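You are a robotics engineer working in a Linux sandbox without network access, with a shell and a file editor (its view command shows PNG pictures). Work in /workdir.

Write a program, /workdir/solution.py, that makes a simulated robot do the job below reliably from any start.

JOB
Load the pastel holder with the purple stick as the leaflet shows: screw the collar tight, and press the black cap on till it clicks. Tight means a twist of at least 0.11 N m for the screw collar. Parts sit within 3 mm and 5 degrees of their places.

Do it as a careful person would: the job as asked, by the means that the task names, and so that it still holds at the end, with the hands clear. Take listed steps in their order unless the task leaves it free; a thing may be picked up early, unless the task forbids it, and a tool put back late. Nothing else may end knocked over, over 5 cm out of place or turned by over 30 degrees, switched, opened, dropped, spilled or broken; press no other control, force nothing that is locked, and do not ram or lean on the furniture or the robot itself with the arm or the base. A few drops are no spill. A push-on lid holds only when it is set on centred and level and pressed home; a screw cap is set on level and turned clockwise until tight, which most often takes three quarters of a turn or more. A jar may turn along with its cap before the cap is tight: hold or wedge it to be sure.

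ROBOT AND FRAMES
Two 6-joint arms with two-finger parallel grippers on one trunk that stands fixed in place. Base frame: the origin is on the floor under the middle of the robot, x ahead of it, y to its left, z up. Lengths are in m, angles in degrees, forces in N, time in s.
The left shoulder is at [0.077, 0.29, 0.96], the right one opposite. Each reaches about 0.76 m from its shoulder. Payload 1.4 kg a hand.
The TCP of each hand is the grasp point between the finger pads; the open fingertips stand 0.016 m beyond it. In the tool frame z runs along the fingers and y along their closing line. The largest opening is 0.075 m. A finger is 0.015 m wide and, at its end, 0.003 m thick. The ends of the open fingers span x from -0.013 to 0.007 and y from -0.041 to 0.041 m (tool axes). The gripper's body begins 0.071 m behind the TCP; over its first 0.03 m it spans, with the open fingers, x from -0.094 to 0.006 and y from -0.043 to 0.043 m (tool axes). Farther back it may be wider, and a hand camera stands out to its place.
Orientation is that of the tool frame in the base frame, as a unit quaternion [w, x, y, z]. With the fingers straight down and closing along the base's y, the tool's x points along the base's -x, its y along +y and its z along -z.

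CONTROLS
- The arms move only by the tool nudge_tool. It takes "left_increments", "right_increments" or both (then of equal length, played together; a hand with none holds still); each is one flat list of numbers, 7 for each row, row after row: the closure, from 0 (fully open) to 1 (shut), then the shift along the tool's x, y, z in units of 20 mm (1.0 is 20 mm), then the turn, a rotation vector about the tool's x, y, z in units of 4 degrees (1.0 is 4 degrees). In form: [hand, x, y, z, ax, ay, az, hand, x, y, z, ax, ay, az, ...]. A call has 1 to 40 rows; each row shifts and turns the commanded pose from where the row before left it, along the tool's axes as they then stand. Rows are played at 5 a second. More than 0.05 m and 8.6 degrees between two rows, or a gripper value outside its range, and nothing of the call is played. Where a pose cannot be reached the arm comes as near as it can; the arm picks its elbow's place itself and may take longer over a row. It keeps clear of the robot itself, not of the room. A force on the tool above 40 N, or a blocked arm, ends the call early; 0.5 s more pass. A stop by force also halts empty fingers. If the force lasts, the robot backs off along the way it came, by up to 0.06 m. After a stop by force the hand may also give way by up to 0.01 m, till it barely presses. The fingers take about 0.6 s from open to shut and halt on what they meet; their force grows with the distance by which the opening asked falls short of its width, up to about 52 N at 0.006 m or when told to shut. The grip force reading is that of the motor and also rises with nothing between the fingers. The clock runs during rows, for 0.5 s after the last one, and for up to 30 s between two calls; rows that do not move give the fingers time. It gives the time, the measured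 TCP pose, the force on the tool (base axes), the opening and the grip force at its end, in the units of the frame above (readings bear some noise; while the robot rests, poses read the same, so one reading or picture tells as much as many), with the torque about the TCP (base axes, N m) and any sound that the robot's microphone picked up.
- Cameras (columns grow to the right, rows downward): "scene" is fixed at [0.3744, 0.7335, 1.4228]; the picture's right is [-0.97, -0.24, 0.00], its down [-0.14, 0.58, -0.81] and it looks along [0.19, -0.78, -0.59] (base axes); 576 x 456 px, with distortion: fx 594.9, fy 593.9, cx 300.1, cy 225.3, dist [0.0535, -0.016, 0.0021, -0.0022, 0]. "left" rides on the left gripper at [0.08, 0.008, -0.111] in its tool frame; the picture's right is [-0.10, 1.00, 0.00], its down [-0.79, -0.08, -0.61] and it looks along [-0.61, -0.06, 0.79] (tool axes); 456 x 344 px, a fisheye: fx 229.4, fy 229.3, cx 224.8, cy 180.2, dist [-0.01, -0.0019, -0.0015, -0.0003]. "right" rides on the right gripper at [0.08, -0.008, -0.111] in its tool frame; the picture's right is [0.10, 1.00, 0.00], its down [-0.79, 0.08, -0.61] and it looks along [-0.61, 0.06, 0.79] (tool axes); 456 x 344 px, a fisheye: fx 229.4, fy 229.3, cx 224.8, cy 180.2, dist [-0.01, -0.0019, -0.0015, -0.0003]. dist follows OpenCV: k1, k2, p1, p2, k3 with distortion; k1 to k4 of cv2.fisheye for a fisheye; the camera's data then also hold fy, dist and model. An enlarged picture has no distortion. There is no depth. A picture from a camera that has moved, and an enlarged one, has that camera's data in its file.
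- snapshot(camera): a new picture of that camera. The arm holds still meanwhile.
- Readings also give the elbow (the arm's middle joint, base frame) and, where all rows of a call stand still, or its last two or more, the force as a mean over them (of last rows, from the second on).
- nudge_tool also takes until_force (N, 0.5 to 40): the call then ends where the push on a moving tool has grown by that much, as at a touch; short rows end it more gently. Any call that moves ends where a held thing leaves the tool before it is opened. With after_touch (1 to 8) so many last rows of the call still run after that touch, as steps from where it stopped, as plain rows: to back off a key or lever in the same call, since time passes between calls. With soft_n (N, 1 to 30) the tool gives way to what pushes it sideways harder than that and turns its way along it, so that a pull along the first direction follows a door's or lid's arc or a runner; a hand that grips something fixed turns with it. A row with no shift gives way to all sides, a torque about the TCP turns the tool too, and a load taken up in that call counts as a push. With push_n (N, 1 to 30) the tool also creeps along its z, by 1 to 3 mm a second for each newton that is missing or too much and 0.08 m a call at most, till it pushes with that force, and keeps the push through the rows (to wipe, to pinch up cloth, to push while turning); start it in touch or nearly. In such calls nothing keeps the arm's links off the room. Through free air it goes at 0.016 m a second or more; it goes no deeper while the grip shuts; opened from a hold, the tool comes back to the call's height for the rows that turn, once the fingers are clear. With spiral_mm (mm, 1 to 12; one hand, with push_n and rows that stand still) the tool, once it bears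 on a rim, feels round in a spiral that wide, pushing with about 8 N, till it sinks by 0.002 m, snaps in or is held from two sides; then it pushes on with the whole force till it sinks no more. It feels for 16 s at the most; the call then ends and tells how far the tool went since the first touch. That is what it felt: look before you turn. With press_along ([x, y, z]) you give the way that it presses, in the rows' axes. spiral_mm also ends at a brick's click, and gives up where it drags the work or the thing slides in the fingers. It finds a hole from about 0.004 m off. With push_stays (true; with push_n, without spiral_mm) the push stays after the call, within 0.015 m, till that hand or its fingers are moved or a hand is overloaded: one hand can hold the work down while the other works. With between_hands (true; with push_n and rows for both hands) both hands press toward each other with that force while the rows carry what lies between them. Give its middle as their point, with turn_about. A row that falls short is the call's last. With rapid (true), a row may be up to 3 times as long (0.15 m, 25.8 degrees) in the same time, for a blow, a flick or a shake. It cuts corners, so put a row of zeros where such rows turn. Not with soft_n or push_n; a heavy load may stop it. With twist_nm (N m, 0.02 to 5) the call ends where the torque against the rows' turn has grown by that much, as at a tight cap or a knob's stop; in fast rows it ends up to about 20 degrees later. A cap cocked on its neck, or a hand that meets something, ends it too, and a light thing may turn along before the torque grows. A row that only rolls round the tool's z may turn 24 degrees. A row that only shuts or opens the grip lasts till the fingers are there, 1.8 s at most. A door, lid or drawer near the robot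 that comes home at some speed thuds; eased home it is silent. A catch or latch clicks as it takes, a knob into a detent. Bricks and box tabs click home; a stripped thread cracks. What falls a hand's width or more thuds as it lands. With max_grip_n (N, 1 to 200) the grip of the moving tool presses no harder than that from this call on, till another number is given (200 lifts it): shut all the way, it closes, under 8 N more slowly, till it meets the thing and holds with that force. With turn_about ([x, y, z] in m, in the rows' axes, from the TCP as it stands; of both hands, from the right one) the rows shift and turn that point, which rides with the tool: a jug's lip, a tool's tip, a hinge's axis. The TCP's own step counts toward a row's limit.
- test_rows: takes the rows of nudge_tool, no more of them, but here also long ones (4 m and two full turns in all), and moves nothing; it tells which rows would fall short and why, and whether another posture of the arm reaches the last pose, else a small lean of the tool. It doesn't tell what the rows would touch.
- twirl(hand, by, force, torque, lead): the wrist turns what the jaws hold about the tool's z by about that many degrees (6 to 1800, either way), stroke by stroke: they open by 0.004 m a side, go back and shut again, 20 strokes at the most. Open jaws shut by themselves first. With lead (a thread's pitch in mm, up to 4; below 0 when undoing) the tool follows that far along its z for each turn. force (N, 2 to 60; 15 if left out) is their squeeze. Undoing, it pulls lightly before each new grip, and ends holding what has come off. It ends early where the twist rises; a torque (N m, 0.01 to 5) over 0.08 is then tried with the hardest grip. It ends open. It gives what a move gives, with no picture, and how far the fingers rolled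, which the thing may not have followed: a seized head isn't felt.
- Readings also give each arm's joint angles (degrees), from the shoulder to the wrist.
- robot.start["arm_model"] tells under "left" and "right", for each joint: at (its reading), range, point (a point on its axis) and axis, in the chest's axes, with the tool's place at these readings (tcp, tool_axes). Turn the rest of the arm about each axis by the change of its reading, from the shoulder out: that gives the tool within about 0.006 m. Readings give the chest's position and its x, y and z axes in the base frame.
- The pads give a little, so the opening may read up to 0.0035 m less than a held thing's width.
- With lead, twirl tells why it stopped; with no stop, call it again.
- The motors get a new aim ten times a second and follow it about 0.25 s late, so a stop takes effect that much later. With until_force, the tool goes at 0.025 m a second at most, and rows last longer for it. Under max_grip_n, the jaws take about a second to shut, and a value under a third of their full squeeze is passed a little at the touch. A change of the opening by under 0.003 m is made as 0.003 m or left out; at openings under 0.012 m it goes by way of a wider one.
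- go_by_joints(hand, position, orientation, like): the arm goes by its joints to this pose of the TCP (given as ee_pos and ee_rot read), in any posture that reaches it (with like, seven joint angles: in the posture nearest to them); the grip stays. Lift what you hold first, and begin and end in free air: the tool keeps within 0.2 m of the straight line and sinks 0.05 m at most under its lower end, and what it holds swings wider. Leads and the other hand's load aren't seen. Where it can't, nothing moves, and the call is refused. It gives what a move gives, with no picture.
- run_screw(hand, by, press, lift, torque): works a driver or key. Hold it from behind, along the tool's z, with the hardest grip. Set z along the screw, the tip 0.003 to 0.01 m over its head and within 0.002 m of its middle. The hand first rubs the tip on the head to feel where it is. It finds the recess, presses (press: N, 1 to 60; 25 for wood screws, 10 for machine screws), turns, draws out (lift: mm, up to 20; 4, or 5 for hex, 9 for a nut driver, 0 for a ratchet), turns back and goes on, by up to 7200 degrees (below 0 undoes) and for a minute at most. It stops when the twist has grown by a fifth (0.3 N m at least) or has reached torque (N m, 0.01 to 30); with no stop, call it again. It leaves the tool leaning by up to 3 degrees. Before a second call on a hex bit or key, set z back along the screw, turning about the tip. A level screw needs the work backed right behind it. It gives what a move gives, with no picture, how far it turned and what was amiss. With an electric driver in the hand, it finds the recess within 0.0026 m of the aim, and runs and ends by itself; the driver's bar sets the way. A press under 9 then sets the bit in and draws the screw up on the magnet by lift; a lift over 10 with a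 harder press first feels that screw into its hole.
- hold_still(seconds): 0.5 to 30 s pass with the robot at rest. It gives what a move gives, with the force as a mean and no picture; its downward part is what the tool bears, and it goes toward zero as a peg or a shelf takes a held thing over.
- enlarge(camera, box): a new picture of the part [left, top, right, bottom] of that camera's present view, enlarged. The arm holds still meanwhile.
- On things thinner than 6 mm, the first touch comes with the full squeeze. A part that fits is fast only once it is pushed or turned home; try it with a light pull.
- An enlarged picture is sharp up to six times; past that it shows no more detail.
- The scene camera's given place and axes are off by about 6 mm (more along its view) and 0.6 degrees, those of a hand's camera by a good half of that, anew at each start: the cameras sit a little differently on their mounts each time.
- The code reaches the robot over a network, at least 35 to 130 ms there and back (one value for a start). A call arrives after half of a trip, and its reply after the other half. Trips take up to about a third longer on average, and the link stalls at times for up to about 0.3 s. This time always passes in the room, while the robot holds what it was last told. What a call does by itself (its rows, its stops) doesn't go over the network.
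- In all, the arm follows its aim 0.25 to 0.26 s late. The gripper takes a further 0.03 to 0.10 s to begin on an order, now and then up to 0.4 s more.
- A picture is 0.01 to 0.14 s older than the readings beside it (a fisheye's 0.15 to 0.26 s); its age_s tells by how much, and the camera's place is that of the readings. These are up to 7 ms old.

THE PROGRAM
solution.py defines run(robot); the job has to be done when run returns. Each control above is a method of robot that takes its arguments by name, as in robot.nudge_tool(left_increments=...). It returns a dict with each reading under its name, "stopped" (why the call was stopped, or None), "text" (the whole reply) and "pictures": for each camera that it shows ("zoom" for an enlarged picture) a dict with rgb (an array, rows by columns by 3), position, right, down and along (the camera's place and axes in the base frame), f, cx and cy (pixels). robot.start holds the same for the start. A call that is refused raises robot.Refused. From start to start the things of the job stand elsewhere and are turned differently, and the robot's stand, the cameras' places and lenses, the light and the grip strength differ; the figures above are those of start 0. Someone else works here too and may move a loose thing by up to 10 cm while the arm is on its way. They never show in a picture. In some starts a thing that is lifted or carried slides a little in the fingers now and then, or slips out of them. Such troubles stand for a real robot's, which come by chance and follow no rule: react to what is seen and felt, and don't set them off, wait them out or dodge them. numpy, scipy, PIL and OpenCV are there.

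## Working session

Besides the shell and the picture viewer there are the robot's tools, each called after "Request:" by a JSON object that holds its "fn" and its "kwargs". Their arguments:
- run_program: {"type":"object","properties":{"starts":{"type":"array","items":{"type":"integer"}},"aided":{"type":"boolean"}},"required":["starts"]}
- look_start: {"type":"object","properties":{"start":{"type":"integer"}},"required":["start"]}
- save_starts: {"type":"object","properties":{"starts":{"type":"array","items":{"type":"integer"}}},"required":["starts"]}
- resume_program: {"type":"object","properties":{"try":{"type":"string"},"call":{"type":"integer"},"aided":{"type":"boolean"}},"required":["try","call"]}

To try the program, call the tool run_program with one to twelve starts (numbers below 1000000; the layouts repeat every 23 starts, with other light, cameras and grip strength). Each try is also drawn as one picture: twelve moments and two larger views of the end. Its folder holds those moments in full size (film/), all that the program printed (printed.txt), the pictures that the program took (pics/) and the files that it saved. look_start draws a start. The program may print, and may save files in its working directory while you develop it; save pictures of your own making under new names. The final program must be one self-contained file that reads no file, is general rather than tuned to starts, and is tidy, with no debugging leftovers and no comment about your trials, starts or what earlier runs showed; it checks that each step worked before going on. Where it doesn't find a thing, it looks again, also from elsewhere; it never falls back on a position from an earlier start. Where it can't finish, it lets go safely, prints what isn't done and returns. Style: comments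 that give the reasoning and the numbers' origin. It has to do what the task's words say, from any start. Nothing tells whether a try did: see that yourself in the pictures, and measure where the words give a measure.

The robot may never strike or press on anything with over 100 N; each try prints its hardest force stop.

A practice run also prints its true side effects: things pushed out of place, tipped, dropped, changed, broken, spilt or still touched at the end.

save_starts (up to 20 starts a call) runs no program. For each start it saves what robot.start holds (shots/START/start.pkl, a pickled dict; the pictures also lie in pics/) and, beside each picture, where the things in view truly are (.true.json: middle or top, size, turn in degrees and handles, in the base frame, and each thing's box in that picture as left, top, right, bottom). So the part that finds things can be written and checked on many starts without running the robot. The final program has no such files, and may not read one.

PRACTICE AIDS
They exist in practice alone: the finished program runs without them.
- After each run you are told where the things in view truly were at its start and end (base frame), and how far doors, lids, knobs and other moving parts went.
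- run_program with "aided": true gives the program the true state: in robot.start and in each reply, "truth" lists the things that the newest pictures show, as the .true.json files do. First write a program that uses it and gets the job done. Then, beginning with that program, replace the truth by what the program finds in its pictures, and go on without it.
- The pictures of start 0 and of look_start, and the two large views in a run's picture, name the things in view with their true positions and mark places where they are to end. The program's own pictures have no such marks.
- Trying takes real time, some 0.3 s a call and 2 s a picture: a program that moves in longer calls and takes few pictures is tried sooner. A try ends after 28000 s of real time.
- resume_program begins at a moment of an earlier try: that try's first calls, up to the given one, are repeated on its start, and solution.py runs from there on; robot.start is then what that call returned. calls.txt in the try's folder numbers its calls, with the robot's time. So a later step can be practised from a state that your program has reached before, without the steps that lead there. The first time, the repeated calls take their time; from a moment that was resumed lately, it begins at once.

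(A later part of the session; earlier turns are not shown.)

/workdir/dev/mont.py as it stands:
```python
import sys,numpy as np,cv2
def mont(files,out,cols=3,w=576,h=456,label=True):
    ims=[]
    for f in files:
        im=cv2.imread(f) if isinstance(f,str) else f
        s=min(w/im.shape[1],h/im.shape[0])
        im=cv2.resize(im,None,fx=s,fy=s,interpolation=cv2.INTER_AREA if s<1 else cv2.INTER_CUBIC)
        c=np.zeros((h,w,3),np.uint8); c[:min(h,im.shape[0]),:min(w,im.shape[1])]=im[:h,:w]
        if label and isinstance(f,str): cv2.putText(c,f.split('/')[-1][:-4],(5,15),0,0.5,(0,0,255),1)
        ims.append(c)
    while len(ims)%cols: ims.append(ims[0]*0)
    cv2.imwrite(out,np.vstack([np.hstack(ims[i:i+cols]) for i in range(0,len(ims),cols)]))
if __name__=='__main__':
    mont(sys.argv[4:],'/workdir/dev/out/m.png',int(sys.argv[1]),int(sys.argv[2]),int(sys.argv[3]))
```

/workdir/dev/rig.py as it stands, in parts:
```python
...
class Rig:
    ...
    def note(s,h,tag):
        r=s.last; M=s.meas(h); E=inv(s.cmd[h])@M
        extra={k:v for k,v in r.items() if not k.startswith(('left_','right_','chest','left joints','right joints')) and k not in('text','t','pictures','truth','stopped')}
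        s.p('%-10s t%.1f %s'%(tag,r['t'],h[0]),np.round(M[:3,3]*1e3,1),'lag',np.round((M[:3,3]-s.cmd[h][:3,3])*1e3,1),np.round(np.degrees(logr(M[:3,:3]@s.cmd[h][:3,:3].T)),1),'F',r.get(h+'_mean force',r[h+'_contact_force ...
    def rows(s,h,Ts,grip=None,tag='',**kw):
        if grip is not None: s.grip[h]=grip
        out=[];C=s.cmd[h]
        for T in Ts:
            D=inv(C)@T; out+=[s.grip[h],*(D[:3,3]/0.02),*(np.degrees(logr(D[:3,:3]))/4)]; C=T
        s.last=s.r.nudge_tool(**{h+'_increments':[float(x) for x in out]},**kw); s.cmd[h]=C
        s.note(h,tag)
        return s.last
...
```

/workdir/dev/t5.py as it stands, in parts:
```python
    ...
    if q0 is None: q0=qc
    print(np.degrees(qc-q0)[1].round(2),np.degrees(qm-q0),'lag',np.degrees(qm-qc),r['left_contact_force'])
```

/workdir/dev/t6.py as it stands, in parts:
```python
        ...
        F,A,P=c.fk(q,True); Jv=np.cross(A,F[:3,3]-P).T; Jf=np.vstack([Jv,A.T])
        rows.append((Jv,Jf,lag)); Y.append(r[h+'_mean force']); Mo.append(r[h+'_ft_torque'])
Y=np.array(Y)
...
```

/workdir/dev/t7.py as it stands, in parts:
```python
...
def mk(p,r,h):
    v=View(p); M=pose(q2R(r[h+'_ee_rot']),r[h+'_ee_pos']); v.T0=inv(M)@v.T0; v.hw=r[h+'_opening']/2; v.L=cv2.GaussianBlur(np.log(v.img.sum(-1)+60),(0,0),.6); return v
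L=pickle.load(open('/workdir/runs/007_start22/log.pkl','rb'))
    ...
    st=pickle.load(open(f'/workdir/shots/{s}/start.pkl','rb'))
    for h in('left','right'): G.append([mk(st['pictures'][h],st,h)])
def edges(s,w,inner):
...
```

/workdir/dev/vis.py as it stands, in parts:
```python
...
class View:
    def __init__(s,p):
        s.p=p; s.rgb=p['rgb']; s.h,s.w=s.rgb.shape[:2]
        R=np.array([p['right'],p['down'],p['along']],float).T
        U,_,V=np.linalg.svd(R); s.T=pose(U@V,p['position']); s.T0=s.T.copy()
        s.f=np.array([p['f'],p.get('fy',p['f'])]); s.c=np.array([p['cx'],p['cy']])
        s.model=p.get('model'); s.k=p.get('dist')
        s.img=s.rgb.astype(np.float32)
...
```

```bash
cd /workdir; mkdir -p src; cat > src/a_geom.py <<'E'
import cv2
import numpy as np
from scipy.linalg import block_diag
from scipy.spatial import ConvexHull
from scipy.spatial.transform import Rotation

MM = 1e-3
DEG = np.pi / 180
UP = np.array([0.0, 0.0, 1.0])


class Trouble(Exception):
    """A step cannot be finished."""


# ---------------------------------------------------------------- geometry

def norm(v):
    return float(np.linalg.norm(v))


def unit(v):
    v = np.asarray(v, float)
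    return v / (np.linalg.norm(v, axis=-1, keepdims=True) + 1e-12)


def flat(v):
    """The horizontal part of a vector."""
    return np.array([v[0], v[1], 0.0])


def angle(a, b):
    return float(np.arccos(np.clip(unit(a) @ unit(b), -1, 1)))


def rot(vector):
    return cv2.Rodrigues(np.array(vector, float))[0]


def rotvec(R):
    v = np.array([R[2, 1] - R[1, 2], R[0, 2] - R[2, 0], R[1, 0] - R[0, 1]]) / 2
    sine, cosine = norm(v), (np.trace(R) - 1) / 2
    if cosine < -0.9:
        return Rotation.from_matrix(R).as_rotvec()
    return v * (np.arctan2(sine, cosine) / sine if sine > 1e-9 else 1.0)


def swing(a, b):
    """The shortest rotation from direction a to direction b."""
    axis = np.cross(a, b)
    if norm(axis) < 1e-9:
        axis = np.cross(a, [0.6, 0.8, 0.1])
    return rot(unit(axis) * angle(a, b))


def pose(R, p):
    T = np.eye(4)
    T[:3, :3], T[:3, 3] = R, p
    return T


def inverse(T):
    return pose(T[:3, :3].T, -T[:3, :3].T @ T[:3, 3])


def apply(T, points):
    return np.asarray(points, float) @ T[:3, :3].T + T[:3, 3]


def shifted(T, shift):
    return pose(T[:3, :3], T[:3, 3] + shift)


def turned(T, R, about):
    return pose(R, about - R @ about) @ T


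def twisted(T, twist):
    """T shifted by twist[:3] and turned about its own origin by twist[3:] (base axes)."""
    return pose(rot(twist[3:]) @ T[:3, :3], T[:3, 3] + twist[:3])


def twist_between(A, B):
    return np.r_[B[:3, 3] - A[:3, 3], rotvec(B[:3, :3] @ A[:3, :3].T)]


def spread(shift, turn):
    """Covariance of a twist from the standard deviations of its shift and its turn."""
    return np.diag(np.r_[np.ones(3) * shift, np.ones(3) * turn] ** 2)


def tool_axes(heading, lean, roll=0.0):
    """Fingers down, then leaned toward the heading; the camera is on the low side."""
    return (rot([0, 0, heading]) @ rot([0, -lean, 0]) @ np.diag([-1.0, 1.0, -1.0])
            @ rot([0, 0, roll]))


def azimuth(v):
    return float(np.arctan2(v[1], v[0]))


def level(heading):
    return np.array([np.cos(heading), np.sin(heading), 0.0])


E
cat > src/b_shapes.py <<'E'
# ---------------------------------------------------------------- shapes

class Convex:
    """A convex solid, for what it hides and what it touches."""

    def __init__(self, corners):
        self.corners = np.array(corners, float)
        self.planes = np.unique(ConvexHull(self.corners).equations.round(6), axis=0)

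    def hides(self, points, eye):
        """Which of the sight lines from the points to the eye pass through it."""
        out = points @ self.planes[:, :3].T + self.planes[:, 3]
        rate = unit(eye - points) @ self.planes[:, :3].T
        at = -out / np.where(np.abs(rate) < 1e-9, 1e-9, rate)
        enter = np.where(rate < 0, at, 0.0).max(1)
        leave = np.where(rate >= 0, at, np.inf).min(1)
        return np.minimum(leave, np.linalg.norm(eye - points, axis=1)) - np.maximum(enter, 0) > 0.3 * MM

    def gap(self, points):
        """A lower bound of each point's distance from it."""
        return (points @ self.planes[:, :3].T + self.planes[:, 3]).max(1)


def box(x, y, z):
    """A box from its limits in mm."""
    return Convex([(a * MM, b * MM, c * MM) for a in x for b in y for c in z])


class Turned:
    """A solid of revolution about z; in mm, with its origin in the middle.

    tubes: (inner radius, outer radius, from, to); rings: (radius, height) of the edges that show.
    """

    def __init__(self, name, tubes, rings):
        self.name = name
        self.tubes = np.array(tubes, float) * MM
        self.rings = np.array(rings, float) * MM
        self.radius = self.tubes[:, 1].max()
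        self.half = self.tubes[:, 3].max()

    def hides(self, points, eye):
        d = unit(eye - points)
        a = d[:, 0] ** 2 + d[:, 1] ** 2 + 1e-12
        middle = -(points[:, 0] * d[:, 0] + points[:, 1] * d[:, 1]) / a
        nearest = ((points[:, :2] + middle[:, None] * d[:, :2]) ** 2).sum(1)
        dz = np.where(np.abs(d[:, 2]) < 1e-9, 1e-9, d[:, 2])
        hidden = np.zeros(len(points), bool)
        skin = 0.1 * MM  # so that the solid's own edges are not hidden by it
        for inner, outer, low, high in self.tubes:
            ends = np.stack([(low + skin - points[:, 2]) / dz, (high - skin - points[:, 2]) / dz])
            first, last = np.maximum(ends.min(0), 0), ends.max(0)
            through = []
            for r in (outer - skin, inner + skin if inner else 0.0):
                chord = np.sqrt(np.maximum(r * r - nearest, 0) / a)
                through.append(np.maximum(np.minimum(last, middle + chord) - np.maximum(first, middle - chord), 0))
            hidden |= through[0] - through[1] > 0.05 * MM
        return hidden

    def gap(self, points):
        r, z = np.hypot(points[:, :1], points[:, 1:2]), points[:, 2:]
        out = np.maximum(r - self.tubes[:, 1], 0)
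        beyond = np.maximum(np.maximum(self.tubes[:, 2] - z, z - self.tubes[:, 3]), 0)
        return np.hypot(out, beyond).min(1)

    def edges(self, eye):
        """Points on the rings and on the walls' outlines, with their tangents."""
        points, tangents = [], []
        for r, h in self.rings:
            a = np.linspace(0, 2 * np.pi, int(2 * np.pi * r / (1.5 * MM)), endpoint=False)
            points.append(np.stack([r * np.cos(a), r * np.sin(a), h + 0 * a], 1))
            tangents.append(np.stack([-np.sin(a), np.cos(a), 0 * a], 1))
        for _, r, low, high in self.tubes:
            if r < np.hypot(eye[0], eye[1]) and high - low > 3 * MM:
                h = np.arange(low + 1.2 * MM, high - 1.0 * MM, 1.0 * MM)
                for side in (-1, 1):
                    rim = r * level(azimuth(eye) + side * np.arccos(r / np.hypot(eye[0], eye[1])))
                    points.append(rim + h[:, None] * UP)
                    tangents.append(np.tile(UP, (len(h), 1)))
        return np.vstack(points), np.vstack(tangents)

    def skin(self):
        """Points all over the outside."""
        a = np.linspace(0, 2 * np.pi, 16, endpoint=False)
        return np.vstack([np.stack([r * np.cos(a), r * np.sin(a), h + 0 * a], 1)
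                          for _, r, low, high in self.tubes for h in np.linspace(low, high, 3)])


BARREL = Turned('barrel', [(0, 12, -52.5, 32), (0, 13, 32, 38.5), (10.5, 13, 38.5, 52.5)],
                [(13, 52.5), (10.5, 52.5), (13, 32)])
COLLET = Turned('collet', [(7.5, 10, -14, 14)], [(10, 14), (7.5, 14), (10, -14), (7.5, -14)])
STICK = Turned('purple stick', [(0, 7, -27.5, 27.5)], [(7, 27.5), (7, -27.5)])
COLLAR = Turned('collar', [(13.5, 17, -15.5, 4), (8, 17, 4, 7.5), (8, 10.5, 7.5, 15.5)],
                [(17, -15.5), (13.5, -15.5), (17, 7.5), (10.5, 15.5), (8, 15.5)])
CAP = Turned('cap', [(11, 14, -18, 15), (0, 14, 15, 18)], [(14, 18), (14, -18), (11, -18)])

TABLE_Z = 0.740
BOARD_Z = 0.748
BOARD_HALF = np.array([0.11, 0.22])
BOARD = box((-110, 110), (-220, 220), (-8, 0))
BLOCK = box((-5, 65), (-35, 35), (0, 32))
RACK = box((-18, 18), (50, 200), (0, 18))
SOCKET = np.array([0.030, 0.0, 0.0])

FINGER_TIP = Convex(np.array([(7, 0, 16), (-5, 0, 16), (7, 2.5, 16), (-5, 2.5, 16),
                              (7, 0, -12), (-36, 0, -12), (7, 7, -12), (-36, 7, -12)]) * MM)
FINGER_ROOT = Convex(np.array([(7, 0, -12), (-36, 0, -12), (7, 7, -12), (-36, 7, -12),
                               (7, 0, -62), (-94, 0, -62), (7, 28, -62), (-94, 12, -62)]) * MM)
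PALM = box((-94, 7), (-45, 45), (-101, -60))
WRIST = box((-40, 40), (-40, 40), (-260, -101))


class Thing:
    """A shape at a pose."""

    def __init__(self, shape, T):
        self.shape, self.T = shape, T

    @property
    def at(self):
        return self.T[:3, 3]

    @property
    def axis(self):
        return self.T[:3, 2]

    def end(self, side):
        """The middle of a turned thing's upper (+1) or lower (-1) end."""
        return self.at + side * self.shape.half * self.axis

    def hides(self, points, eye):
        back = inverse(self.T)
        return self.shape.hides(apply(back, points), apply(back, eye))

    def gap(self, points):
        return self.shape.gap(apply(inverse(self.T), points))


def standing(shape, at, axis=UP):
    return Thing(shape, pose(swing(UP, axis), at))


def gripper_solids(T, opening):
    sides = [T @ pose(np.diag([1.0, s, 1.0]), [0, s * opening / 2, 0]) for s in (1, -1)]
    return ([Thing(shape, S) for S in sides for shape in (FINGER_TIP, FINGER_ROOT)]
            + [Thing(PALM, T), Thing(WRIST, T)])


E
cat > src/c_vision.py <<'E'
# ---------------------------------------------------------------- pictures

class View:
    """One picture, with the best knowledge of where its camera was."""

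    def __init__(self, picture):
        self.rgb = np.asarray(picture['rgb'], np.float32)
        u, _, v = np.linalg.svd(np.array([picture['right'], picture['down'], picture['along']], float).T)
        self.given = pose(u @ v, picture['position'])
        self.T = self.given.copy()
        self.cov = spread(1 * MM, 0.2 * DEG)
        self.focal = np.array([picture['f'], picture.get('fy', picture['f'])], float)
        self.centre = np.array([picture['cx'], picture['cy']], float)
        self.model, self.dist = picture.get('model'), picture.get('dist')
        self.size = np.array(self.rgb.shape[1::-1])
        self.smooth = cv2.GaussianBlur(self.rgb, (0, 0), 0.7 if self.model else 1.0)
        self.screens = []

    @property
    def eye(self):
        return self.T[:3, 3]

    def project(self, points):
        X = (np.asarray(points, float) - self.eye) @ self.T[:3, :3]
        k = self.dist
        if self.model == 'fisheye':
            r = np.hypot(X[..., 0], X[..., 1]) + 1e-12
            t = np.arctan2(r, X[..., 2])
            n = X[..., :2] * (t * np.polyval([k[3], k[2], k[1], k[0], 1], t * t) / r)[..., None]
        else:
            n = X[..., :2] / np.maximum(X[..., 2:], 1e-3)
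            if self.model:
                x, y = n[..., 0], n[..., 1]
                r2 = np.minimum(x * x + y * y, 1.0)
                gain = np.polyval([k[4], k[1], k[0], 1], r2)
                n = np.stack([x * gain + 2 * k[2] * x * y + k[3] * (r2 + 2 * x * x),
                              y * gain + k[2] * (r2 + 2 * y * y) + 2 * k[3] * x * y], -1)
        return n * self.focal + self.centre

    def slopes(self, points):
        """Pixels per metre along each base axis, for each point."""
        uv = self.project(points)
        return uv, np.stack([(self.project(points + 1e-5 * e) - uv) / 1e-5 for e in np.eye(3)], -1)

    def inside(self, uv, margin=2):
        return ((uv > margin) & (uv < self.size - 1 - margin)).all(-1)

    def sees(self, points, others=()):
        seen = self.inside(self.project(points))
        for thing in (*self.screens, *others):
            seen &= ~thing.hides(points, self.eye)
        return seen

    def sample(self, uv, image=None):
        uv = np.asarray(uv, np.float32)
        return cv2.remap(self.smooth if image is None else image, uv[..., 0], uv[..., 1],
                         cv2.INTER_LINEAR, borderMode=cv2.BORDER_REPLICATE)


def any_step(inner, outer):
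    """Strength of any change of colour, as a share of the brightness there."""
    return np.linalg.norm(inner - outer, axis=-1) / (np.linalg.norm(inner + outer, axis=-1) / 2 + 60)


def wood_step(inner, outer):
    """Strength of a change from the board (more red than green) to the mat (more green than red)."""
    return ((inner[..., 0] - inner[..., 1]) - (outer[..., 0] - outer[..., 1])) / 60


def dark_step(inner, outer):
    """Strength of a change from a black finger to anything brighter."""
    return (outer - inner).sum(-1) / 400 * (inner.sum(-1) < 330)


class Outline:
    """Model edges in one view, each with the picture's edge strength across it."""

    def __init__(self, view, points, tangents, reach, step=any_step, outward=None):
        self.view, self.points = view, points
        uv, slopes = view.slopes(points)
        along = unit(np.einsum('nij,nj->ni', slopes, tangents))
        across = along[:, ::-1] * [1, -1]
        if outward is not None:
            across *= np.sign(np.einsum('ni,nij,nj->n', across, slopes, outward))[:, None]
        self.uv, self.across = uv, across
        self.pull = np.einsum('ni,nij->nj', across, slopes)
        self.offsets = np.arange(-np.ceil(reach), np.ceil(reach) + 0.1, 0.5)
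        wide = np.arange(self.offsets[0] - 3, self.offsets[-1] + 3.1, 0.5)
        line = uv[:, None] + wide[:, None] * across[:, None]
        colour = sum(view.sample(line + s * along[:, None]) for s in (-1.5, 0, 1.5)) / 3
        self.strength = np.maximum(step(colour[:, 4:-8], colour[:, 8:-4]), 0) * view.inside(line[:, 6:-6])
        if step is wood_step:
            inner, outer = colour[:, :-12], colour[:, 12:]
            self.strength *= ((inner[..., 0] > 1.06 * inner[..., 1]) & (outer[..., 1] > 1.02 * outer[..., 0])
                              & (outer.sum(-1) > 90))
        g = self.strength
        self.peaks = np.zeros(g.shape, bool)
        self.peaks[:, 1:-1] = (g[:, 1:-1] > g[:, :-2]) & (g[:, 1:-1] >= g[:, 2:]) & (g[:, 1:-1] > 0.025)

    def match(self, expected, sigma):
        """For each point the likeliest edge near its expected offset: (offset, weight)."""
        merit = self.peaks * np.minimum(self.strength / 0.12, 1) ** 0.7 * (1 + np.minimum(self.strength, 1))
        merit = merit / (1 + ((self.offsets - expected[:, None]) / sigma) ** 2) ** 2
        rows, best = np.arange(len(merit)), np.clip(merit.argmax(1), 1, merit.shape[1] - 2)
        a, b, c = (self.strength[rows, best + k] for k in (-1, 0, 1))
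        fine = np.clip(0.5 * (a - c) / np.minimum(a - 2 * b + c, -1e-9), -0.5, 0.5)
        return self.offsets[best] + 0.5 * fine, np.minimum(merit[rows, best], 1)

    def rates(self, about):
        """Pixels across each edge per unit of a twist about that point."""
        return np.hstack([self.pull, np.cross(self.points - about, self.pull)])


def solve_edges(outlines, rates, residual0, prior_info, sigmas, noise=0.7):
    """The step x that lays the outlines on the pictures' edges; rates give pixels per unit of x.

    Returns the step, the information that the edges gave and each outline's share of matches.
    """
    x = np.zeros(len(residual0))
    for sigma in sigmas:
        info, pull, shares = np.zeros_like(prior_info), np.zeros(len(x)), []
        for outline, J in zip(outlines, rates):
            offset, weight = outline.match(J @ x, sigma)
            scale = weight / max(noise, sigma / 2) ** 2
            info += J.T @ (J * scale[:, None])
            pull += J.T @ (scale * offset)
            shares.append(weight)
        x = np.linalg.solve(info + prior_info, pull - prior_info @ residual0)
    return x, info, shares


def board_edges(board, eye):
    """The board's outline against the mat: the foot of the sides that face the eye, else the top."""
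    points, outward = [], []
    local_eye = apply(inverse(board), eye)
    for out in ([1, 0, 0], [-1, 0, 0], [0, 1, 0], [0, -1, 0]):
        out = np.array(out, float)
        middle, run = out * np.r_[BOARD_HALF, 0], np.abs(np.cross(out, UP)) * np.r_[BOARD_HALF, 0]
        if (local_eye - middle) @ out > 0:
            middle[2] = TABLE_Z - BOARD_Z
        count = int(norm(run) / (4 * MM))
        points.append(middle + np.linspace(-0.97, 0.97, count)[:, None] * run)
        outward.append(np.tile(out, (count, 1)))
    outward = np.vstack(outward) @ board[:3, :3].T
    return apply(board, np.vstack(points)), np.cross(outward, UP), outward


def finger_edges(T, opening):
    """The fingers' outlines as their own camera sees them (mm, measured from its pictures)."""
    lines = [((7, 1.9, 12), (7, 5.4, -8), (0, 1, 0), 14), ((7, 6.7, -14), (7, 17.7, -40), (0, 1, 0), 14),
             ((7, 0.3, 13.2), (7, 1.3, 13.2), (0, 0, 1), 4), ((-11.5, 0, 11), (-33.2, 0, -20), (0, -1, 0), 14)]
    points, tangents, outward = [], [], []
    for side in (1, -1):
        for a, b, out, count in lines:
            a, b = (np.array([p[0] * MM, side * (p[1] * MM + opening / 2), p[2] * MM]) for p in (a, b))
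            points.append(np.linspace(a, b, count))
            tangents.append(np.tile(unit(b - a), (count, 1)))
            outward.append(np.tile(np.multiply(out, [1, side, 1]), (count, 1)))
    return apply(T, np.vstack(points)), np.vstack(tangents) @ T[:3, :3].T, np.vstack(outward) @ T[:3, :3].T


def locate_camera(view, edges, step, reaches, things=(), screened=True):
    """Corrects view.T so that the known edges fit. Returns (information, number of matches)."""
    prior, prior_info = view.T.copy(), np.linalg.inv(view.cov)
    for reach in reaches:
        points, tangents, outward = edges(view.eye)
        seen = view.sees(points, things) if screened else view.inside(view.project(points))
        if seen.sum() < 10:
            return np.zeros((6, 6)), 0
        outline = Outline(view, points[seen], tangents[seen], reach, step, outward[seen])
        x, info, weights = solve_edges([outline], [-outline.rates(view.eye)], twist_between(prior, view.T),
                                       prior_info, np.geomspace(reach, max(reach / 4, 1), 5))
        view.T = twisted(view.T, x)
    return info, int((weights[0] > 0.3).sum())


def fit_things(views, things, covs, reaches, others=()):
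    """Moves the things (and, within their covariance, the cameras) till their edges fit in all views.

    reaches are in m at the things. Returns for each thing its share of matched edge points and
    the covariance of all the things' twists.
    """
    movers = [*things, *views]
    priors = [m.T.copy() for m in movers]
    prior_info = np.linalg.inv(block_diag(*covs, *[v.cov for v in views]))
    for reach in reaches:
        outlines, rates, owners, pixels = [], [], [], []
        for j, view in enumerate(views):
            for i, thing in enumerate(things):
                points, tangents = thing.shape.edges(apply(inverse(thing.T), view.eye))
                points, tangents = apply(thing.T, points), tangents @ thing.T[:3, :3].T
                seen = view.sees(points, (*things, *others))
                if seen.sum() < 5:
                    continue
                pixels.append(max(reach * view.focal[0] / norm(thing.at - view.eye), 2.0))
                outline = Outline(view, points[seen], tangents[seen], pixels[-1])
                J = np.zeros((seen.sum(), 6 * len(movers)))
                J[:, 6 * i:6 * i + 6] = outline.rates(thing.at)
                k = 6 * (len(things) + j)
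                J[:, k:k + 6] = -outline.rates(view.eye)
                outlines.append(outline)
                rates.append(J)
                owners.append(i)
        if not outlines:
            return np.zeros(len(things)), block_diag(*covs)
        residual0 = np.concatenate([twist_between(p, m.T) for p, m in zip(priors, movers)])
        wide = max(pixels)
        x, info, weights = solve_edges(outlines, rates, residual0, prior_info,
                                       np.geomspace(wide / 1.5, max(wide / 4, 1.2), 5), noise=1.5)
        for m, twist in zip(movers, x.reshape(-1, 6)):
            m.T = twisted(m.T, twist)
    shares = [np.concatenate([[0.0]] + [w for w, i in zip(weights, owners) if i == k]).mean()
              for k in range(len(things))]
    return np.array(shares), np.linalg.inv(info + prior_info)[:6 * len(things), :6 * len(things)]


E
cat > src/d_arm.py <<'E'
# ---------------------------------------------------------------- cameras and arms

class Errors:
    """A linear Kalman filter for the errors of a camera's place and of the arm that carries it."""

    def __init__(self, mean, sd):
        self.x, self.cov = np.array(mean, float), np.diag(np.square(sd))

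    def learn(self, B, noise, found, info):
        """found: the twist from the predicted to the fitted camera; info: what the edges gave."""
        S = B @ self.cov @ B.T + noise
        gain = self.cov @ B.T @ np.linalg.inv(S)
        self.x = self.x + gain @ found
        self.cov = self.cov - gain @ (S - np.linalg.inv(np.linalg.inv(S) + info)) @ gain.T


JOINTS = [0, 1, 3, 4, 5, 6]  # of the seven listed angles, the third never moves
MID_POSTURE = np.array([30, 35, 75, 45, 90, 0]) * DEG
OPEN = 0.075


class Arm:
    """Kinematics, calibration and motion of one arm. Poses are true ones unless called 'read'."""

    def __init__(self, rig, hand):
        self.rig, self.hand = rig, hand
        start = rig.reply
        model = start['arm_model'][hand]
        chest = pose(Rotation.from_matrix(np.array(start['chest axes']).T).as_matrix(), start['chest position'])
        self.zero = np.radians(model['at'])[JOINTS]
        self.axes = unit(np.array(model['axis'])[JOINTS]) @ chest[:3, :3].T
        self.points = apply(chest, np.array(model['point'])[JOINTS])
        self.limits = np.radians(model['range'])[JOINTS]
        self.home = chest @ pose(Rotation.from_matrix(np.array(model['tool_axes']).T).as_matrix(), model['tcp'])
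        self.base = self.points[0]
        self.side = np.sign(self.base[1])
        # Columns: per joint an offset, a gain, a bow, a sag under load and a backlash; then the
        # base's place and lean, the two long links' lengths and the camera's mount.
        self.errors = Errors(
            np.r_[np.zeros(18), np.array([0, 0, 0.15, 1, 0.5, 0]) * DEG,
                  np.array([0.2, 0.1, 0.03, 0.03, 0.09, 0.07]) * DEG, np.zeros(13)],
            np.r_[[2 * DEG] * 6, [0.015] * 6, [0.01] * 6, np.array([0.01, 0.2, 0.3, 0.7, 0.7, 0.3]) * DEG,
                  [0.03 * DEG] * 6, [15 * MM] * 3, [1 * DEG] * 2, [2 * MM] * 2,
                  2.5 * MM, 2.5 * MM, 5.5 * MM, [0.3 * DEG] * 3])
        self.command = self.read_pose()
        self.closure = float(np.clip(1 - self.opening / OPEN, 0, 1))
        self.sense = np.zeros(6)  # the way each joint last moved
        self.drag = np.array([0.25, 1.3, 0.9, 0.8, 0.55, 0.55]) * DEG

    def reading(self, name):
        return self.rig.reply[f'{self.hand}_{name}']

    @property
    def opening(self):
        return self.reading('opening')

    def read_pose(self):
        w, x, y, z = self.reading('ee_rot')
        return pose(Rotation.from_quat([x, y, z, w]).as_matrix(), self.reading('ee_pos'))

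    def read_joints(self):
        """The angles, refined by the tool's position, which is read five times as finely."""
        q = np.radians(self.reading('joint angles'))[JOINTS]
        T, J, _ = self.forward(q)
        miss = twist_between(T, self.read_pose())
        W = np.r_[[1 / (0.1 * MM)] * 3, [1 / (0.05 * DEG)] * 3]
        A = J * W[:, None]
        return q + np.linalg.solve(A.T @ A + np.eye(6) / (0.05 * DEG) ** 2, A.T @ (W * miss))

    def forward(self, q):
        """The read pose at these angles, its Jacobian and a point on each joint's axis."""
        R, p = np.eye(3), np.zeros(3)
        axes, points = np.empty((6, 3)), np.empty((6, 3))
        for j in range(6):
            axes[j], points[j] = R @ self.axes[j], R @ self.points[j] + p
            R = R @ rot(self.axes[j] * (q[j] - self.zero[j]))
            p = points[j] - R @ self.points[j]
        T = pose(R, p) @ self.home
        return T, np.vstack([np.cross(axes, T[:3, 3] - points).T, axes.T]), points

    def error_rates(self, q, sense):
        """The tool's twist per unit of each of the arm's errors."""
        T, J, points = self.forward(q)
        # Weights (N) of upper arm, forearm, wrist and hand, at their middles: only their ratios matter.
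        loads = [(15, (points[1] + points[2]) / 2, 1), (10, (points[2] + points[3]) / 2, 2),
                 (5, points[4], 3), (8, T[:3, 3] - 0.11 * T[:3, 2], 5)]
        moment = np.array([sum(w * np.cross(UP, at - points[j]) @ J[3:, j] for w, at, last in loads if last >= j)
                           for j in range(6)])
        off = q - MID_POSTURE
        lean = [np.r_[np.cross(e, T[:3, 3] - self.base), e] for e in np.eye(3)[:2]]
        links = [np.r_[unit(points[j + 1] - points[j]), 0, 0, 0] for j in (1, 2)]
        return np.hstack([J, J * off, J * off ** 2, J * moment, -J * sense, np.eye(6)[:, :3],
                          np.array(lean + links).T])

    def error(self, q, sense):
        return self.error_rates(q, sense) @ self.errors.x[:-6]

    def tool(self):
        """Where the tool truly is."""
        return twisted(self.read_pose(), self.error(self.read_joints(), self.sense))

    def solve(self, read, seed):
        """Joint angles for a read pose, or None."""
        q = np.array(seed, float)
        weight = np.array([1, 1, 1, 0.2, 0.2, 0.2])
        for _ in range(25):
            T, J, _ = self.forward(q)
            miss = twist_between(T, read) * weight
            if norm(miss) < 0.02 * MM:
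                return q
            J = J * weight[:, None]
            step = J.T @ np.linalg.solve(J @ J.T + 1e-5 * np.eye(6), miss)
            q = np.clip(q + step * min(1, 0.5 / np.abs(step).max()), *self.limits.T)
        return None

    def joints_for(self, T, seed=None, sense=None):
        """Joint angles that truly put the tool at T, or None."""
        sense = self.sense if sense is None else sense
        if seed is None:
            seed = self.solve(T, np.r_[-self.side * azimuth(T[:3, 3] - self.base), MID_POSTURE[1:]])
        for _ in range(2):
            if seed is None:
                return None
            seed = self.solve(twisted(T, -self.error(seed, sense)), seed)
        return seed

    def place_camera(self, view):
        """Corrects a picture of this hand's camera by what is known of the errors."""
        read, tool = self.read_pose(), self.tool()
        mount = self.errors.x[-6:]
        view.T = tool @ inverse(read) @ view.given @ pose(rot(mount[3:]), mount[:3])
        arm = self.error_rates(self.read_joints(), self.sense)
        arm[:3] += np.cross(arm[3:].T, view.eye - tool[:3, 3]).T
        view.rates = np.hstack([arm, block_diag(view.T[:3, :3], view.T[:3, :3])])

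    def play(self, reads, **options):
        """Commands these read poses, one a row."""
        for first in range(0, len(reads), 40):
            rows = []
            for T in reads[first:first + 40]:
                step = inverse(self.command) @ T
                rows += [self.closure, *(step[:3, 3] / 0.02), *(rotvec(step[:3, :3]) / (4 * DEG))]
                self.command = T
            self.rig.call('nudge_tool', **{f'{self.hand}_increments': [float(v) for v in rows]}, **options)
            if self.rig.reply['stopped']:
                break
        q = self.read_joints()
        aim = self.solve(self.command, q)
        if aim is not None:
            self.sense = np.where(np.abs(aim - q) > 0.3 * self.drag, np.sign(aim - q), self.sense)
        return self.rig.reply

    def play_joints(self, path, **options):
        """Commands these joint angles, with rows between where a step would be too long."""
        reads, last = [], self.command
        for q in path:
            T = self.forward(q)[0]
            reads += between(last, T, 0.045, 8 * DEG)
            last = T
        return self.play(reads, **options)

    def move(self, *targets, step=0.025, turn=6 * DEG, rest=1):
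        """Goes through the targets on straight lines; each joint is led by its friction's lag."""
        last, q, sense, path = self.tool(), self.read_joints(), self.sense.copy(), []
        for target in targets:
            for T in between(last, target, step, turn):
                new = self.joints_for(T, q, sense)
                if new is None:
                    raise Trouble(f'the {self.hand} arm cannot reach {T[:3, 3].round(3)}')
                sense = np.where(np.abs(new - q) > 0.03 * DEG, np.sign(new - q), sense)
                path.append(new + sense * self.drag)
                q = new
            last = target
        return self.play_joints(path + path[-1:] * rest)

    def grip(self, opening, force=None, rows=3):
        self.closure = float(np.clip(1 - opening / OPEN, 0, 1))
        self.play([self.command] * rows, **({'max_grip_n': force} if force else {}))


def between(A, B, step, turn):
    """Poses on the straight way from A (left out) to B."""
    twist = twist_between(A, B)
    count = max(1, int(np.ceil(max(norm(twist[:3]) / step, norm(twist[3:]) / turn))))
    return [twisted(A, twist * k / count) for k in range(1, count + 1)]


class Rig:
    """The robot's two arms and three cameras."""

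    def __init__(self, robot):
        self.robot, self.reply = robot, robot.start
        self.arms = {hand: Arm(self, hand) for hand in ('left', 'right')}
        self.scene_errors = Errors(np.zeros(6), [10 * MM] * 3 + [0.6 * DEG] * 3)
        self.lenses = {name: View(picture) for name, picture in robot.start['pictures'].items()}
        self.mounts = {hand: inverse(arm.read_pose()) @ self.lenses[hand].given for hand, arm in self.arms.items()}
        self.board = None

    def call(self, name, **arguments):
        self.reply = getattr(self.robot, name)(**arguments)

    def errors(self, camera):
        return self.arms[camera].errors if camera in self.arms else self.scene_errors

    def place(self, camera, view):
        if camera in self.arms:
            self.arms[camera].place_camera(view)
            view.noise = spread(0.25 * MM, 0.05 * DEG)
        else:
            view.T, view.rates = twisted(view.given, self.scene_errors.x), np.eye(6)
            view.noise = spread(0.02 * MM, 0.002 * DEG)
        view.camera = camera
        view.cov = view.rates @ self.errors(camera).cov @ view.rates.T + view.noise
        view.screens = [s for arm in self.arms.values() for s in gripper_solids(arm.tool(), arm.opening)]
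        return view

    def lens(self, camera):
        """The camera as it stands now, without a new picture."""
        view = self.lenses[camera]
        if camera in self.arms:
            view.given = self.arms[camera].read_pose() @ self.mounts[camera]
        return self.place(camera, view)

    def look(self, camera):
        return self.place(camera, View(self.robot.snapshot(camera=camera)['pictures'][camera]))

    def look_at(self, camera, point, width):
        """An enlarged picture, that wide (m) at the point, but at most six times enlarged."""
        lens = self.lens(camera)
        half = min(max(width / 2 * lens.focal[0] / norm(point - lens.eye), 38), 160)
        middle = np.clip(lens.project(point), half, lens.size - half)
        frame = [int(round(v)) for v in (*(middle - half), *(middle + half))]
        return self.place(camera, View(self.robot.enlarge(camera=camera, box=frame)['pictures']['zoom']))

    def calibrate(self, view, things=()):
        """Learns the camera's errors from the board's outline in this picture."""
        predicted = view.T.copy()
        doubt = np.sqrt(np.trace(view.cov[3:, 3:]) + np.trace(view.cov[:3, :3]) / 0.3 ** 2) * view.focal[0]
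        reaches = np.geomspace(np.clip(2 * doubt, 4, 40), 3, 4)
        info, count = locate_camera(view, lambda eye: board_edges(self.board, eye), wood_step, reaches, things)
        if count >= 25:
            self.errors(view.camera).learn(view.rates, view.noise, twist_between(predicted, view.T), info)
            view.cov = np.linalg.inv(np.linalg.inv(view.cov) + info)
        else:
            view.T = predicted
        return count

    def calibrate_mount(self, hand):
        """Learns where the camera sits on its hand from the open fingers' outlines."""
        arm = self.arms[hand]
        tool = arm.tool()
        view = self.look_at(hand, tool[:3, 3] - 0.006 * tool[:3, 2], 0.125)
        rates, noise = view.rates.copy(), spread(0.2 * MM, 0.02 * DEG)
        rates[:, :-6] = 0
        view.cov = rates @ arm.errors.cov @ rates.T + noise
        predicted = view.T.copy()
        info, count = locate_camera(view, lambda eye: finger_edges(tool, arm.opening), dark_step,
                                    (40, 20, 10, 5, 3), screened=False)
        if count >= 30:
            arm.errors.learn(rates, noise, twist_between(predicted, view.T), info)
        return count


E
cat > dev/dbg.py <<'E'
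"""dev harness: concatenates src/*.py, logs calls, checkpoints"""
import glob,pickle,sys,time,os,numpy as np,cv2
import types
def load(src='/workdir/src'):
    m=types.ModuleType('sol'); sys.modules['sol']=m
    code=''.join(open(f).read() for f in sorted(glob.glob(src+'/*.py')))
    open('/tmp/sol_cat_%d.py'%os.getuid(),'w').write(code)
    exec(compile(code,'/tmp/sol_cat_%d.py'%os.getuid(),'exec'),m.__dict__); return m
S=load(); globals().update({k:v for k,v in S.__dict__.items() if not k.startswith('__')})
np.set_printoptions(precision=1,suppress=True,linewidth=220)
class Spy:
    def __init__(s,robot):
        s.r=robot; s.start=robot.start; s.Refused=robot.Refused; s.n=0; s.f=open('log.txt','w'); s.truth=robot.start.get('truth'); s.t0=time.time(); s.pics=[]; s.quiet=False
    def p(s,*a): print(*a,file=s.f); s.f.flush()
    def __getattr__(s,name):
        def f(**kw):
            r=getattr(s.r,name)(**kw); s.n+=1
            if r.get('truth'): s.truth=r['truth']
            if 't' in r and not s.quiet:
                hs=[h for h in('left','right') if h+'_increments' in kw or kw.get('hand')==h] or ['left','right']
                ex={k:v for k,v in r.items() if not k.startswith(('left_','right_','chest','left joints','right joints')) and k not in('text','t','pictures','truth','stopped')}
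                for h in hs: s.p('#%d t%.0f %s%s'%(s.n,r['t'],h[0],'' if name=='nudge_tool' else ' '+name),np.array(r[h+'_ee_pos'])*1e3,'F',np.array(r.get(h+'_mean force',r[h+'_contact_force'])),'M',r[h+'_ft_torque'],'op %.0f/%.0f'%(r[h+'_opening']*1e3,r[h+'_grasp_force']),r['stopped'] or '',ex or '')
            return r
        return f
    def true(s,name):
        return [t for t in s.truth if name in t['name']][0]
def checkpoint(spy,obj,rig,name=None):
    r=rig.robot; rig.robot=None
    pickle.dump((spy.n,obj),open('ck_%s.pkl'%(name or spy.n),'wb')); rig.robot=r; spy.p('CHECKPOINT',name or '',spy.n)
def draw(view,things,scale=1,others=(),color=(0,0,255)):
    im=cv2.resize(view.rgb[...,::-1].astype(np.uint8),None,fx=scale,fy=scale,interpolation=cv2.INTER_CUBIC)
    for t in things:
        P,_=t.shape.edges(apply(inverse(t.T),view.eye)); P=apply(t.T,P)
        for u in view.project(P[view.sees(P,(*things,*others))]): cv2.circle(im,tuple(int(round(a*4)) for a in (u+.5)*scale-.5),3,color,-1,cv2.LINE_AA,2)
    return im
E
cat > solution.py <<'E'
import sys; sys.path.insert(0,'/workdir/dev')
from dbg import *
def run(robot):
    spy=Spy(robot); g=Rig(spy); P=spy.p; out=[]
    tr={t['name']:t for t in robot.start['truth']}
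    c=tr['loading board']['centre']; g.board=pose(np.eye(3),[c[0],c[1],BOARD_Z]); B=apply(g.board,SOCKET)
    try:
      for h in('left','right'):
        a=g.arms[h]; hd=azimuth(B-a.base)
        for k,(back,z,dh,lean) in enumerate([(0.2,0.95,-hd,5),(0.15,0.92,0.4,20),(0.12,0.90,-0.3,30)]):
            a.move(pose(tool_axes(hd+dh,lean*DEG),flat(B)-back*level(hd)+z*UP))
            if k==0: P('mount',g.calibrate_mount(h),a.errors.x[-6:-3]*1e3)
            v=g.look(h); T=v.T.copy(); P('cal',g.calibrate(v),twist_between(T,v.T)[:3]*1e3,twist_between(T,v.T)[3:]/DEG*10)
        if h=='left': a.move(pose(tool_axes(0,10*DEG),[0.3,0.35,0.98]))
      a=g.arms['right']
      for n in('collet','screw collar','holder cap','holder barrel'):
        p=np.array(tr[n]['centre'])
        if 'barrel' in n: p[2]=0.84
        hd=azimuth(p-a.base)
        for dh,lean,d in((0,0,(0.05,0.0)),(0.5,35,(0.035,0.02)),(-0.5,20,(0.04,0.02))):
            T=pose(tool_axes(hd+dh,lean*DEG),p+d[0]*UP-(d[1]+(0.06 if lean==0 else 0))*level(hd+dh))
            if a.joints_for(T) is None: P('skip'); continue
            a.move(shifted(a.tool(),(0.93-a.tool()[2,3])*UP),shifted(T,(0.93-T[2,3])*UP),T)
            v=g.look('right'); T=v.T.copy(); P('cal',g.calibrate(v),twist_between(T,v.T)[:3]*1e3,twist_between(T,v.T)[3:]/DEG*10)
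            z=g.look_at('right',p,0.05); z.T=v.T.copy(); z.cov=v.cov; out.append((n,v,z))
    finally: pickle.dump((tr,out),open('views.pkl','wb'))
E
python3 -c "
import sys; sys.path.insert(0,'dev')
from dbg import *
class R: start=pickle.load(open('shots/8/start.pkl','rb'))
g=Rig(R); a=g.arms['left']; t=time.time(); print(a.joints_for(pose(tool_axes(0,.3),[.45,.1,.9]))/DEG,time.time()-t, a.read_joints()/DEG)
g.board=pose(np.eye(3),[.537,0,.748]); v=g.lens('left'); print(g.calibrate(v), g.calibrate(g.lens('scene')),g.scene_errors.x*1e3)
"
```

```text
[27.6 32.9 79.  51.8 97.8 26.5] 0.0035178661346435547 [43.  14.7 81.8 83.3 89.5 42.3]
76 77 [ -2.7 -13.3   5.1  -2.7  -2.    3.9]
```

Request:
{"fn": "run_program", "kwargs": {"starts": [22,8], "aided": true}}

```text
start 22: the program crashed; ended at 18 s after 15 calls; force stops 0; side effects: none; picture: runs/008_start22/film.png
truly, at the start (base frame, m): collet middle [0.469, 0.0, 0.762], turned -80.0 degrees; purple pastel stick middle [0.516, 0.191, 0.775], turned -108.0 degrees; screw collar middle [0.423, 0.03, 0.763], turned 70.0 degrees; holder cap middle [0.585, -0.072, 0.762], turned 150.0 degrees; orange pastel stick middle [0.487, 0.125, 0.775], turned -90.0 degrees; teal pastel stick middle [0.487, 0.225, 0.775], turned -90.0 degrees; holder barrel middle [0.517, 0.05, 0.8], turned -90.0 degrees; loading board middle [0.487, 0.05, 0.76], turned -90.0 degrees; red duster middle [0.469, -0.653, 0.754], its own corners [[0.552, -0.592, 0.741], [0.549, -0.706, 0.741], [0.478, -0.767, 0.741], [0.348, -0.623, 0.741]], 42% lying open
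truly, at the end (base frame, m): collet middle [0.469, 0.0, 0.762], turned -80.0 degrees; purple pastel stick middle [0.516, 0.191, 0.775], turned -108.0 degrees; screw collar middle [0.423, 0.03, 0.763], turned 70.0 degrees; holder cap middle [0.585, -0.072, 0.762], turned 150.0 degrees; holder barrel middle [0.517, 0.05, 0.8], turned -90.0 degrees; loading board middle [0.487, 0.05, 0.76], turned -90.0 degrees; orange pastel stick middle [0.487, 0.125, 0.775], turned -90.0 degrees; teal pastel stick middle [0.487, 0.225, 0.775], turned -90.0 degrees; holder leaflet middle [0.757, -0.029, 0.873], turned -85.0 degrees; yellow painting shirt middle [0.471, 0.685, 0.764], its own corners (two of the hem, then the upper outer ends) [[0.447, 0.712, 0.741], [0.434, 0.664, 0.742], [0.496, 0.594, 0.741], [0.376, 0.763, 0.743]], the middle of its top edge [0.474, 0.726, 0.741], 25% lying open
Traceback (most recent call last):
  File "solution.py", line 23, in run
    a.move(shifted(a.tool(),(0.93-a.tool()[2,3])*UP),shifted(T,(0.93-T[2,3])*UP),T)
    ~~~~~~^^^^^^^^^^^^^^^^^^^^^^^^^^^^^^^^^^^^^^^^^^^^^^^^^^^^^^^^^^^^^^^^^^^^^^^^^
  File "/tmp/sol_cat_1000.py", line 638, in move
    raise Trouble(f'the {self.hand} arm cannot reach {T[:3, 3].round(3)}')
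sol.Trouble: the right arm cannot reach [ 0.4 -0.   0.9]

start 8: the program ran to its end; ended at 68 s after 45 calls; force stops 0; side effects: none; picture: runs/008_start8/film.png
truly, at the start (base frame, m): collet middle [0.399, -0.147, 0.75], turned 90.0 degrees; purple pastel stick middle [0.468, 0.147, 0.775], turned 60.0 degrees; screw collar middle [0.439, -0.037, 0.763], turned 8.0 degrees; holder cap middle [0.51, -0.123, 0.762], turned -27.0 degrees; orange pastel stick middle [0.537, 0.075, 0.775], turned -90.0 degrees; holder barrel middle [0.567, 0.0, 0.8], turned -90.0 degrees; teal pastel stick middle [0.537, 0.175, 0.775], turned -90.0 degrees; loading board middle [0.537, 0.0, 0.76], turned -90.0 degrees
truly, at the end (base frame, m): collet middle [0.399, -0.147, 0.75], turned 90.0 degrees; purple pastel stick middle [0.468, 0.147, 0.775], turned 60.0 degrees; screw collar middle [0.439, -0.037, 0.763], turned 8.0 degrees; holder cap middle [0.486, -0.205, 0.762], turned 96.0 degrees; holder barrel middle [0.567, 0.0, 0.8], turned -90.0 degrees; loading board middle [0.537, 0.0, 0.76], turned -90.0 degrees; orange pastel stick middle [0.537, 0.075, 0.775], turned -90.0 degrees; teal pastel stick middle [0.537, 0.175, 0.775], turned -90.0 degrees; holder leaflet middle [0.789, -0.006, 0.873], turned -85.0 degrees; yellow painting shirt middle [0.521, 0.635, 0.764], its own corners (two of the hem, then the upper outer ends) [[0.497, 0.662, 0.741], [0.484, 0.614, 0.742], [0.546, 0.544, 0.741], [0.426, 0.713, 0.743]], the middle of its top edge [0.524, 0.676, 0.741], 25% lying open
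```

```bash
cd /workdir; d=$(ls -d runs/*start22 | tail -1); echo $d; grep -v '^#' $d/log.txt; cat > dev/t8.py <<E
import sys; sys.path.insert(0,'/workdir/dev')
from dbg import *
from mont import mont
tr,out=pickle.load(open('$d/views.pkl','rb'))
ims=[cv2.rotate(z.rgb[...,::-1].astype(np.uint8),cv2.ROTATE_180) for n,v,z in out]
mont(ims,'/workdir/dev/out/m.png',4,456,456)
E
python3 dev/t8.py
```

```text
runs/008_start22
mount 85 [2.9 1.6 8.4]
cal 125 [-4.3 -0.   1.5] [-12.1 -13.6 -12.7]
cal 148 [-0.3  2.4 -1. ] [ 2.2  3.  -3.1]
cal 104 [ 2.8 -0.1 -0.1] [ -0.4 -10.9   6.7]
mount 81 [-1.9 -1.   1.7]
cal 123 [-9.9  7.9 -3.6] [ 13.4 -53.1  19.8]
cal 106 [ 0.4 -2.5 -1.6] [-1.9 -1.5 -7.3]
cal 122 [-1.5 -1.   0.9] [ 0.8 -1.4  6.1]Traceback (most recent call last):
  File "/workdir/dev/t8.py", line 6, in <module>
    mont(ims,'/workdir/dev/out/m.png',4,456,456)
    ~~~~^^^^^^^^^^^^^^^^^^^^^^^^^^^^^^^^^^^^^^^^
  File "/workdir/dev/mont.py", line 12, in mont
    cv2.imwrite(out,np.vstack([np.hstack(ims[i:i+cols]) for i in range(0,len(ims),cols)]))
                    ~~~~~~~~~^^^^^^^^^^^^^^^^^^^^^^^^^^^^^^^^^^^^^^^^^^^^^^^^^^^^^^^^^^^^
    return _nx.concatenate(arrs, 0, dtype=dtype, casting=casting)
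           ~~~~~~~~~~~~~~~^^^^^^^^^^^^^^^^^^^^^^^^^^^^^^^^^^^^^^^
ValueError: need at least one array to concatenate
```

View /workdir/dev/out/m.png

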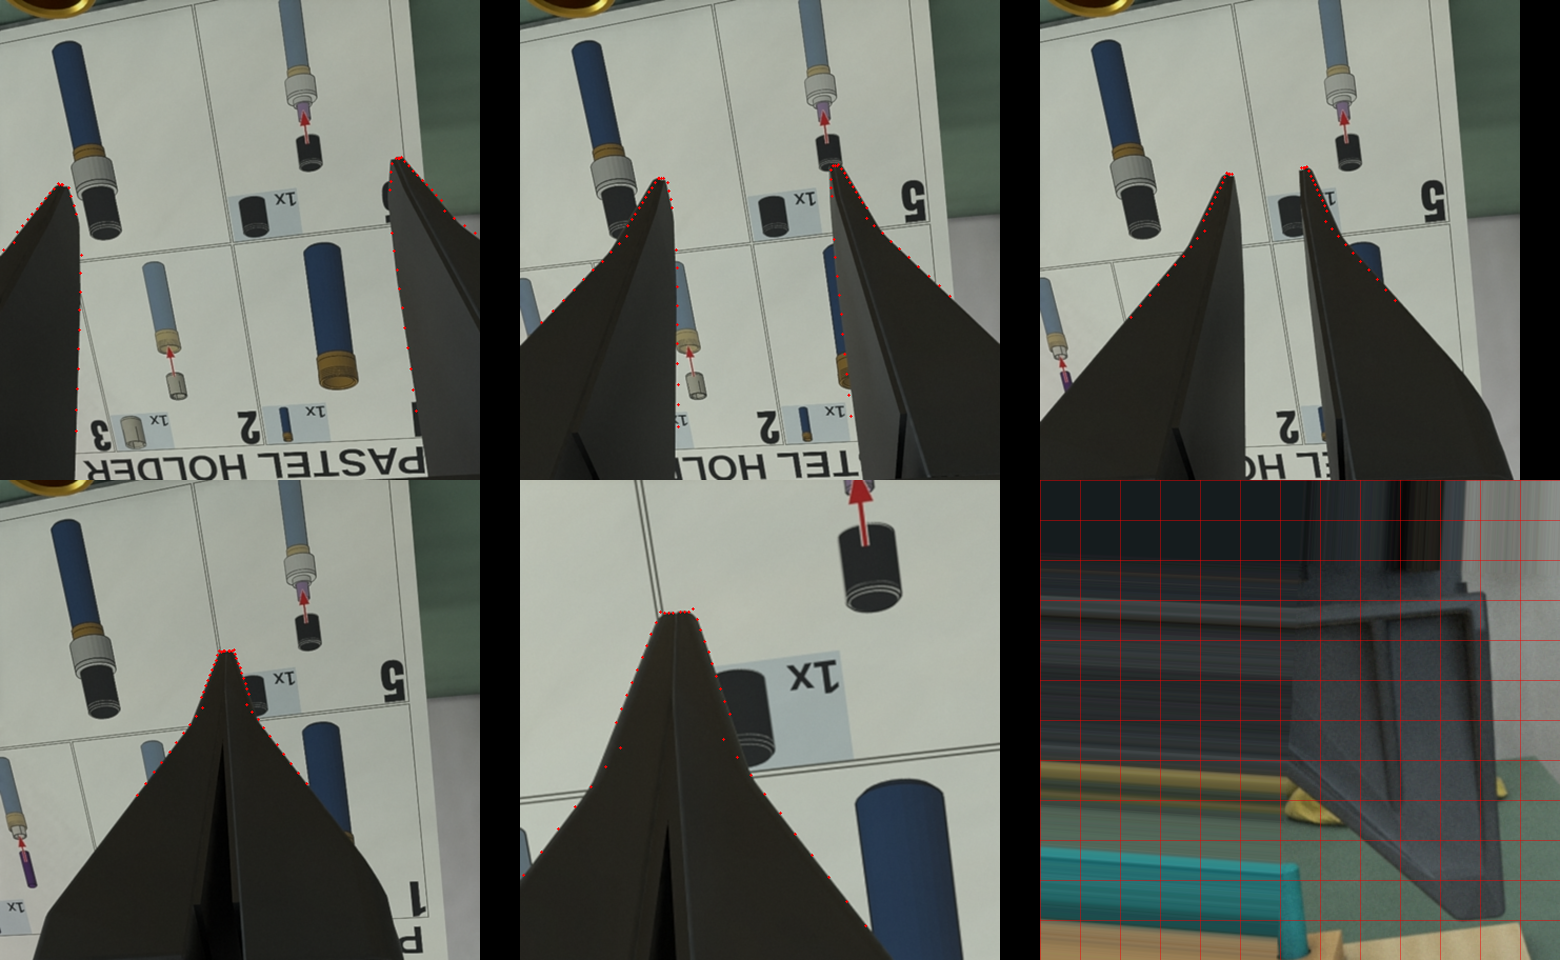

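```bash
cd /workdir; grep -v '^#' runs/008_start8/log.txt | tail -12; sed -i 's/008_start22/008_start8/' dev/t8.py; python3 dev/t8.py
```

```text
cal 33 [-5.  -0.5  1.1] [-3.2  8.5  4.7]
cal 63 [-0.6  0.6 -4.1] [-0.6  8.4  2.3]
cal 89 [ 0.   0.3 -0.4] [-0.9  0.7 -1.6]
cal 61 [-2.1 -1.1 -2.1] [-3.1  3.2 -0.8]
cal 60 [-1.  -0.8 -0.8] [-0.5  3.6  1.8]
cal 91 [ 0.5 -0.1  1.2] [ 2.6 -2.  -1.2]
cal 79 [-0.3  1.4 -0.8] [-0.8  3.9 -2.6]
cal 95 [ 1.5 -0.2 -2. ] [1.2 0.8 0.5]
cal 74 [-0.7 -0.1 -0.3] [-1.8  2.2 -1.3]
skip
cal 76 [ 1.6  0.4 -0.5] [ 0.8 -2.5 -0.6]
skip
```

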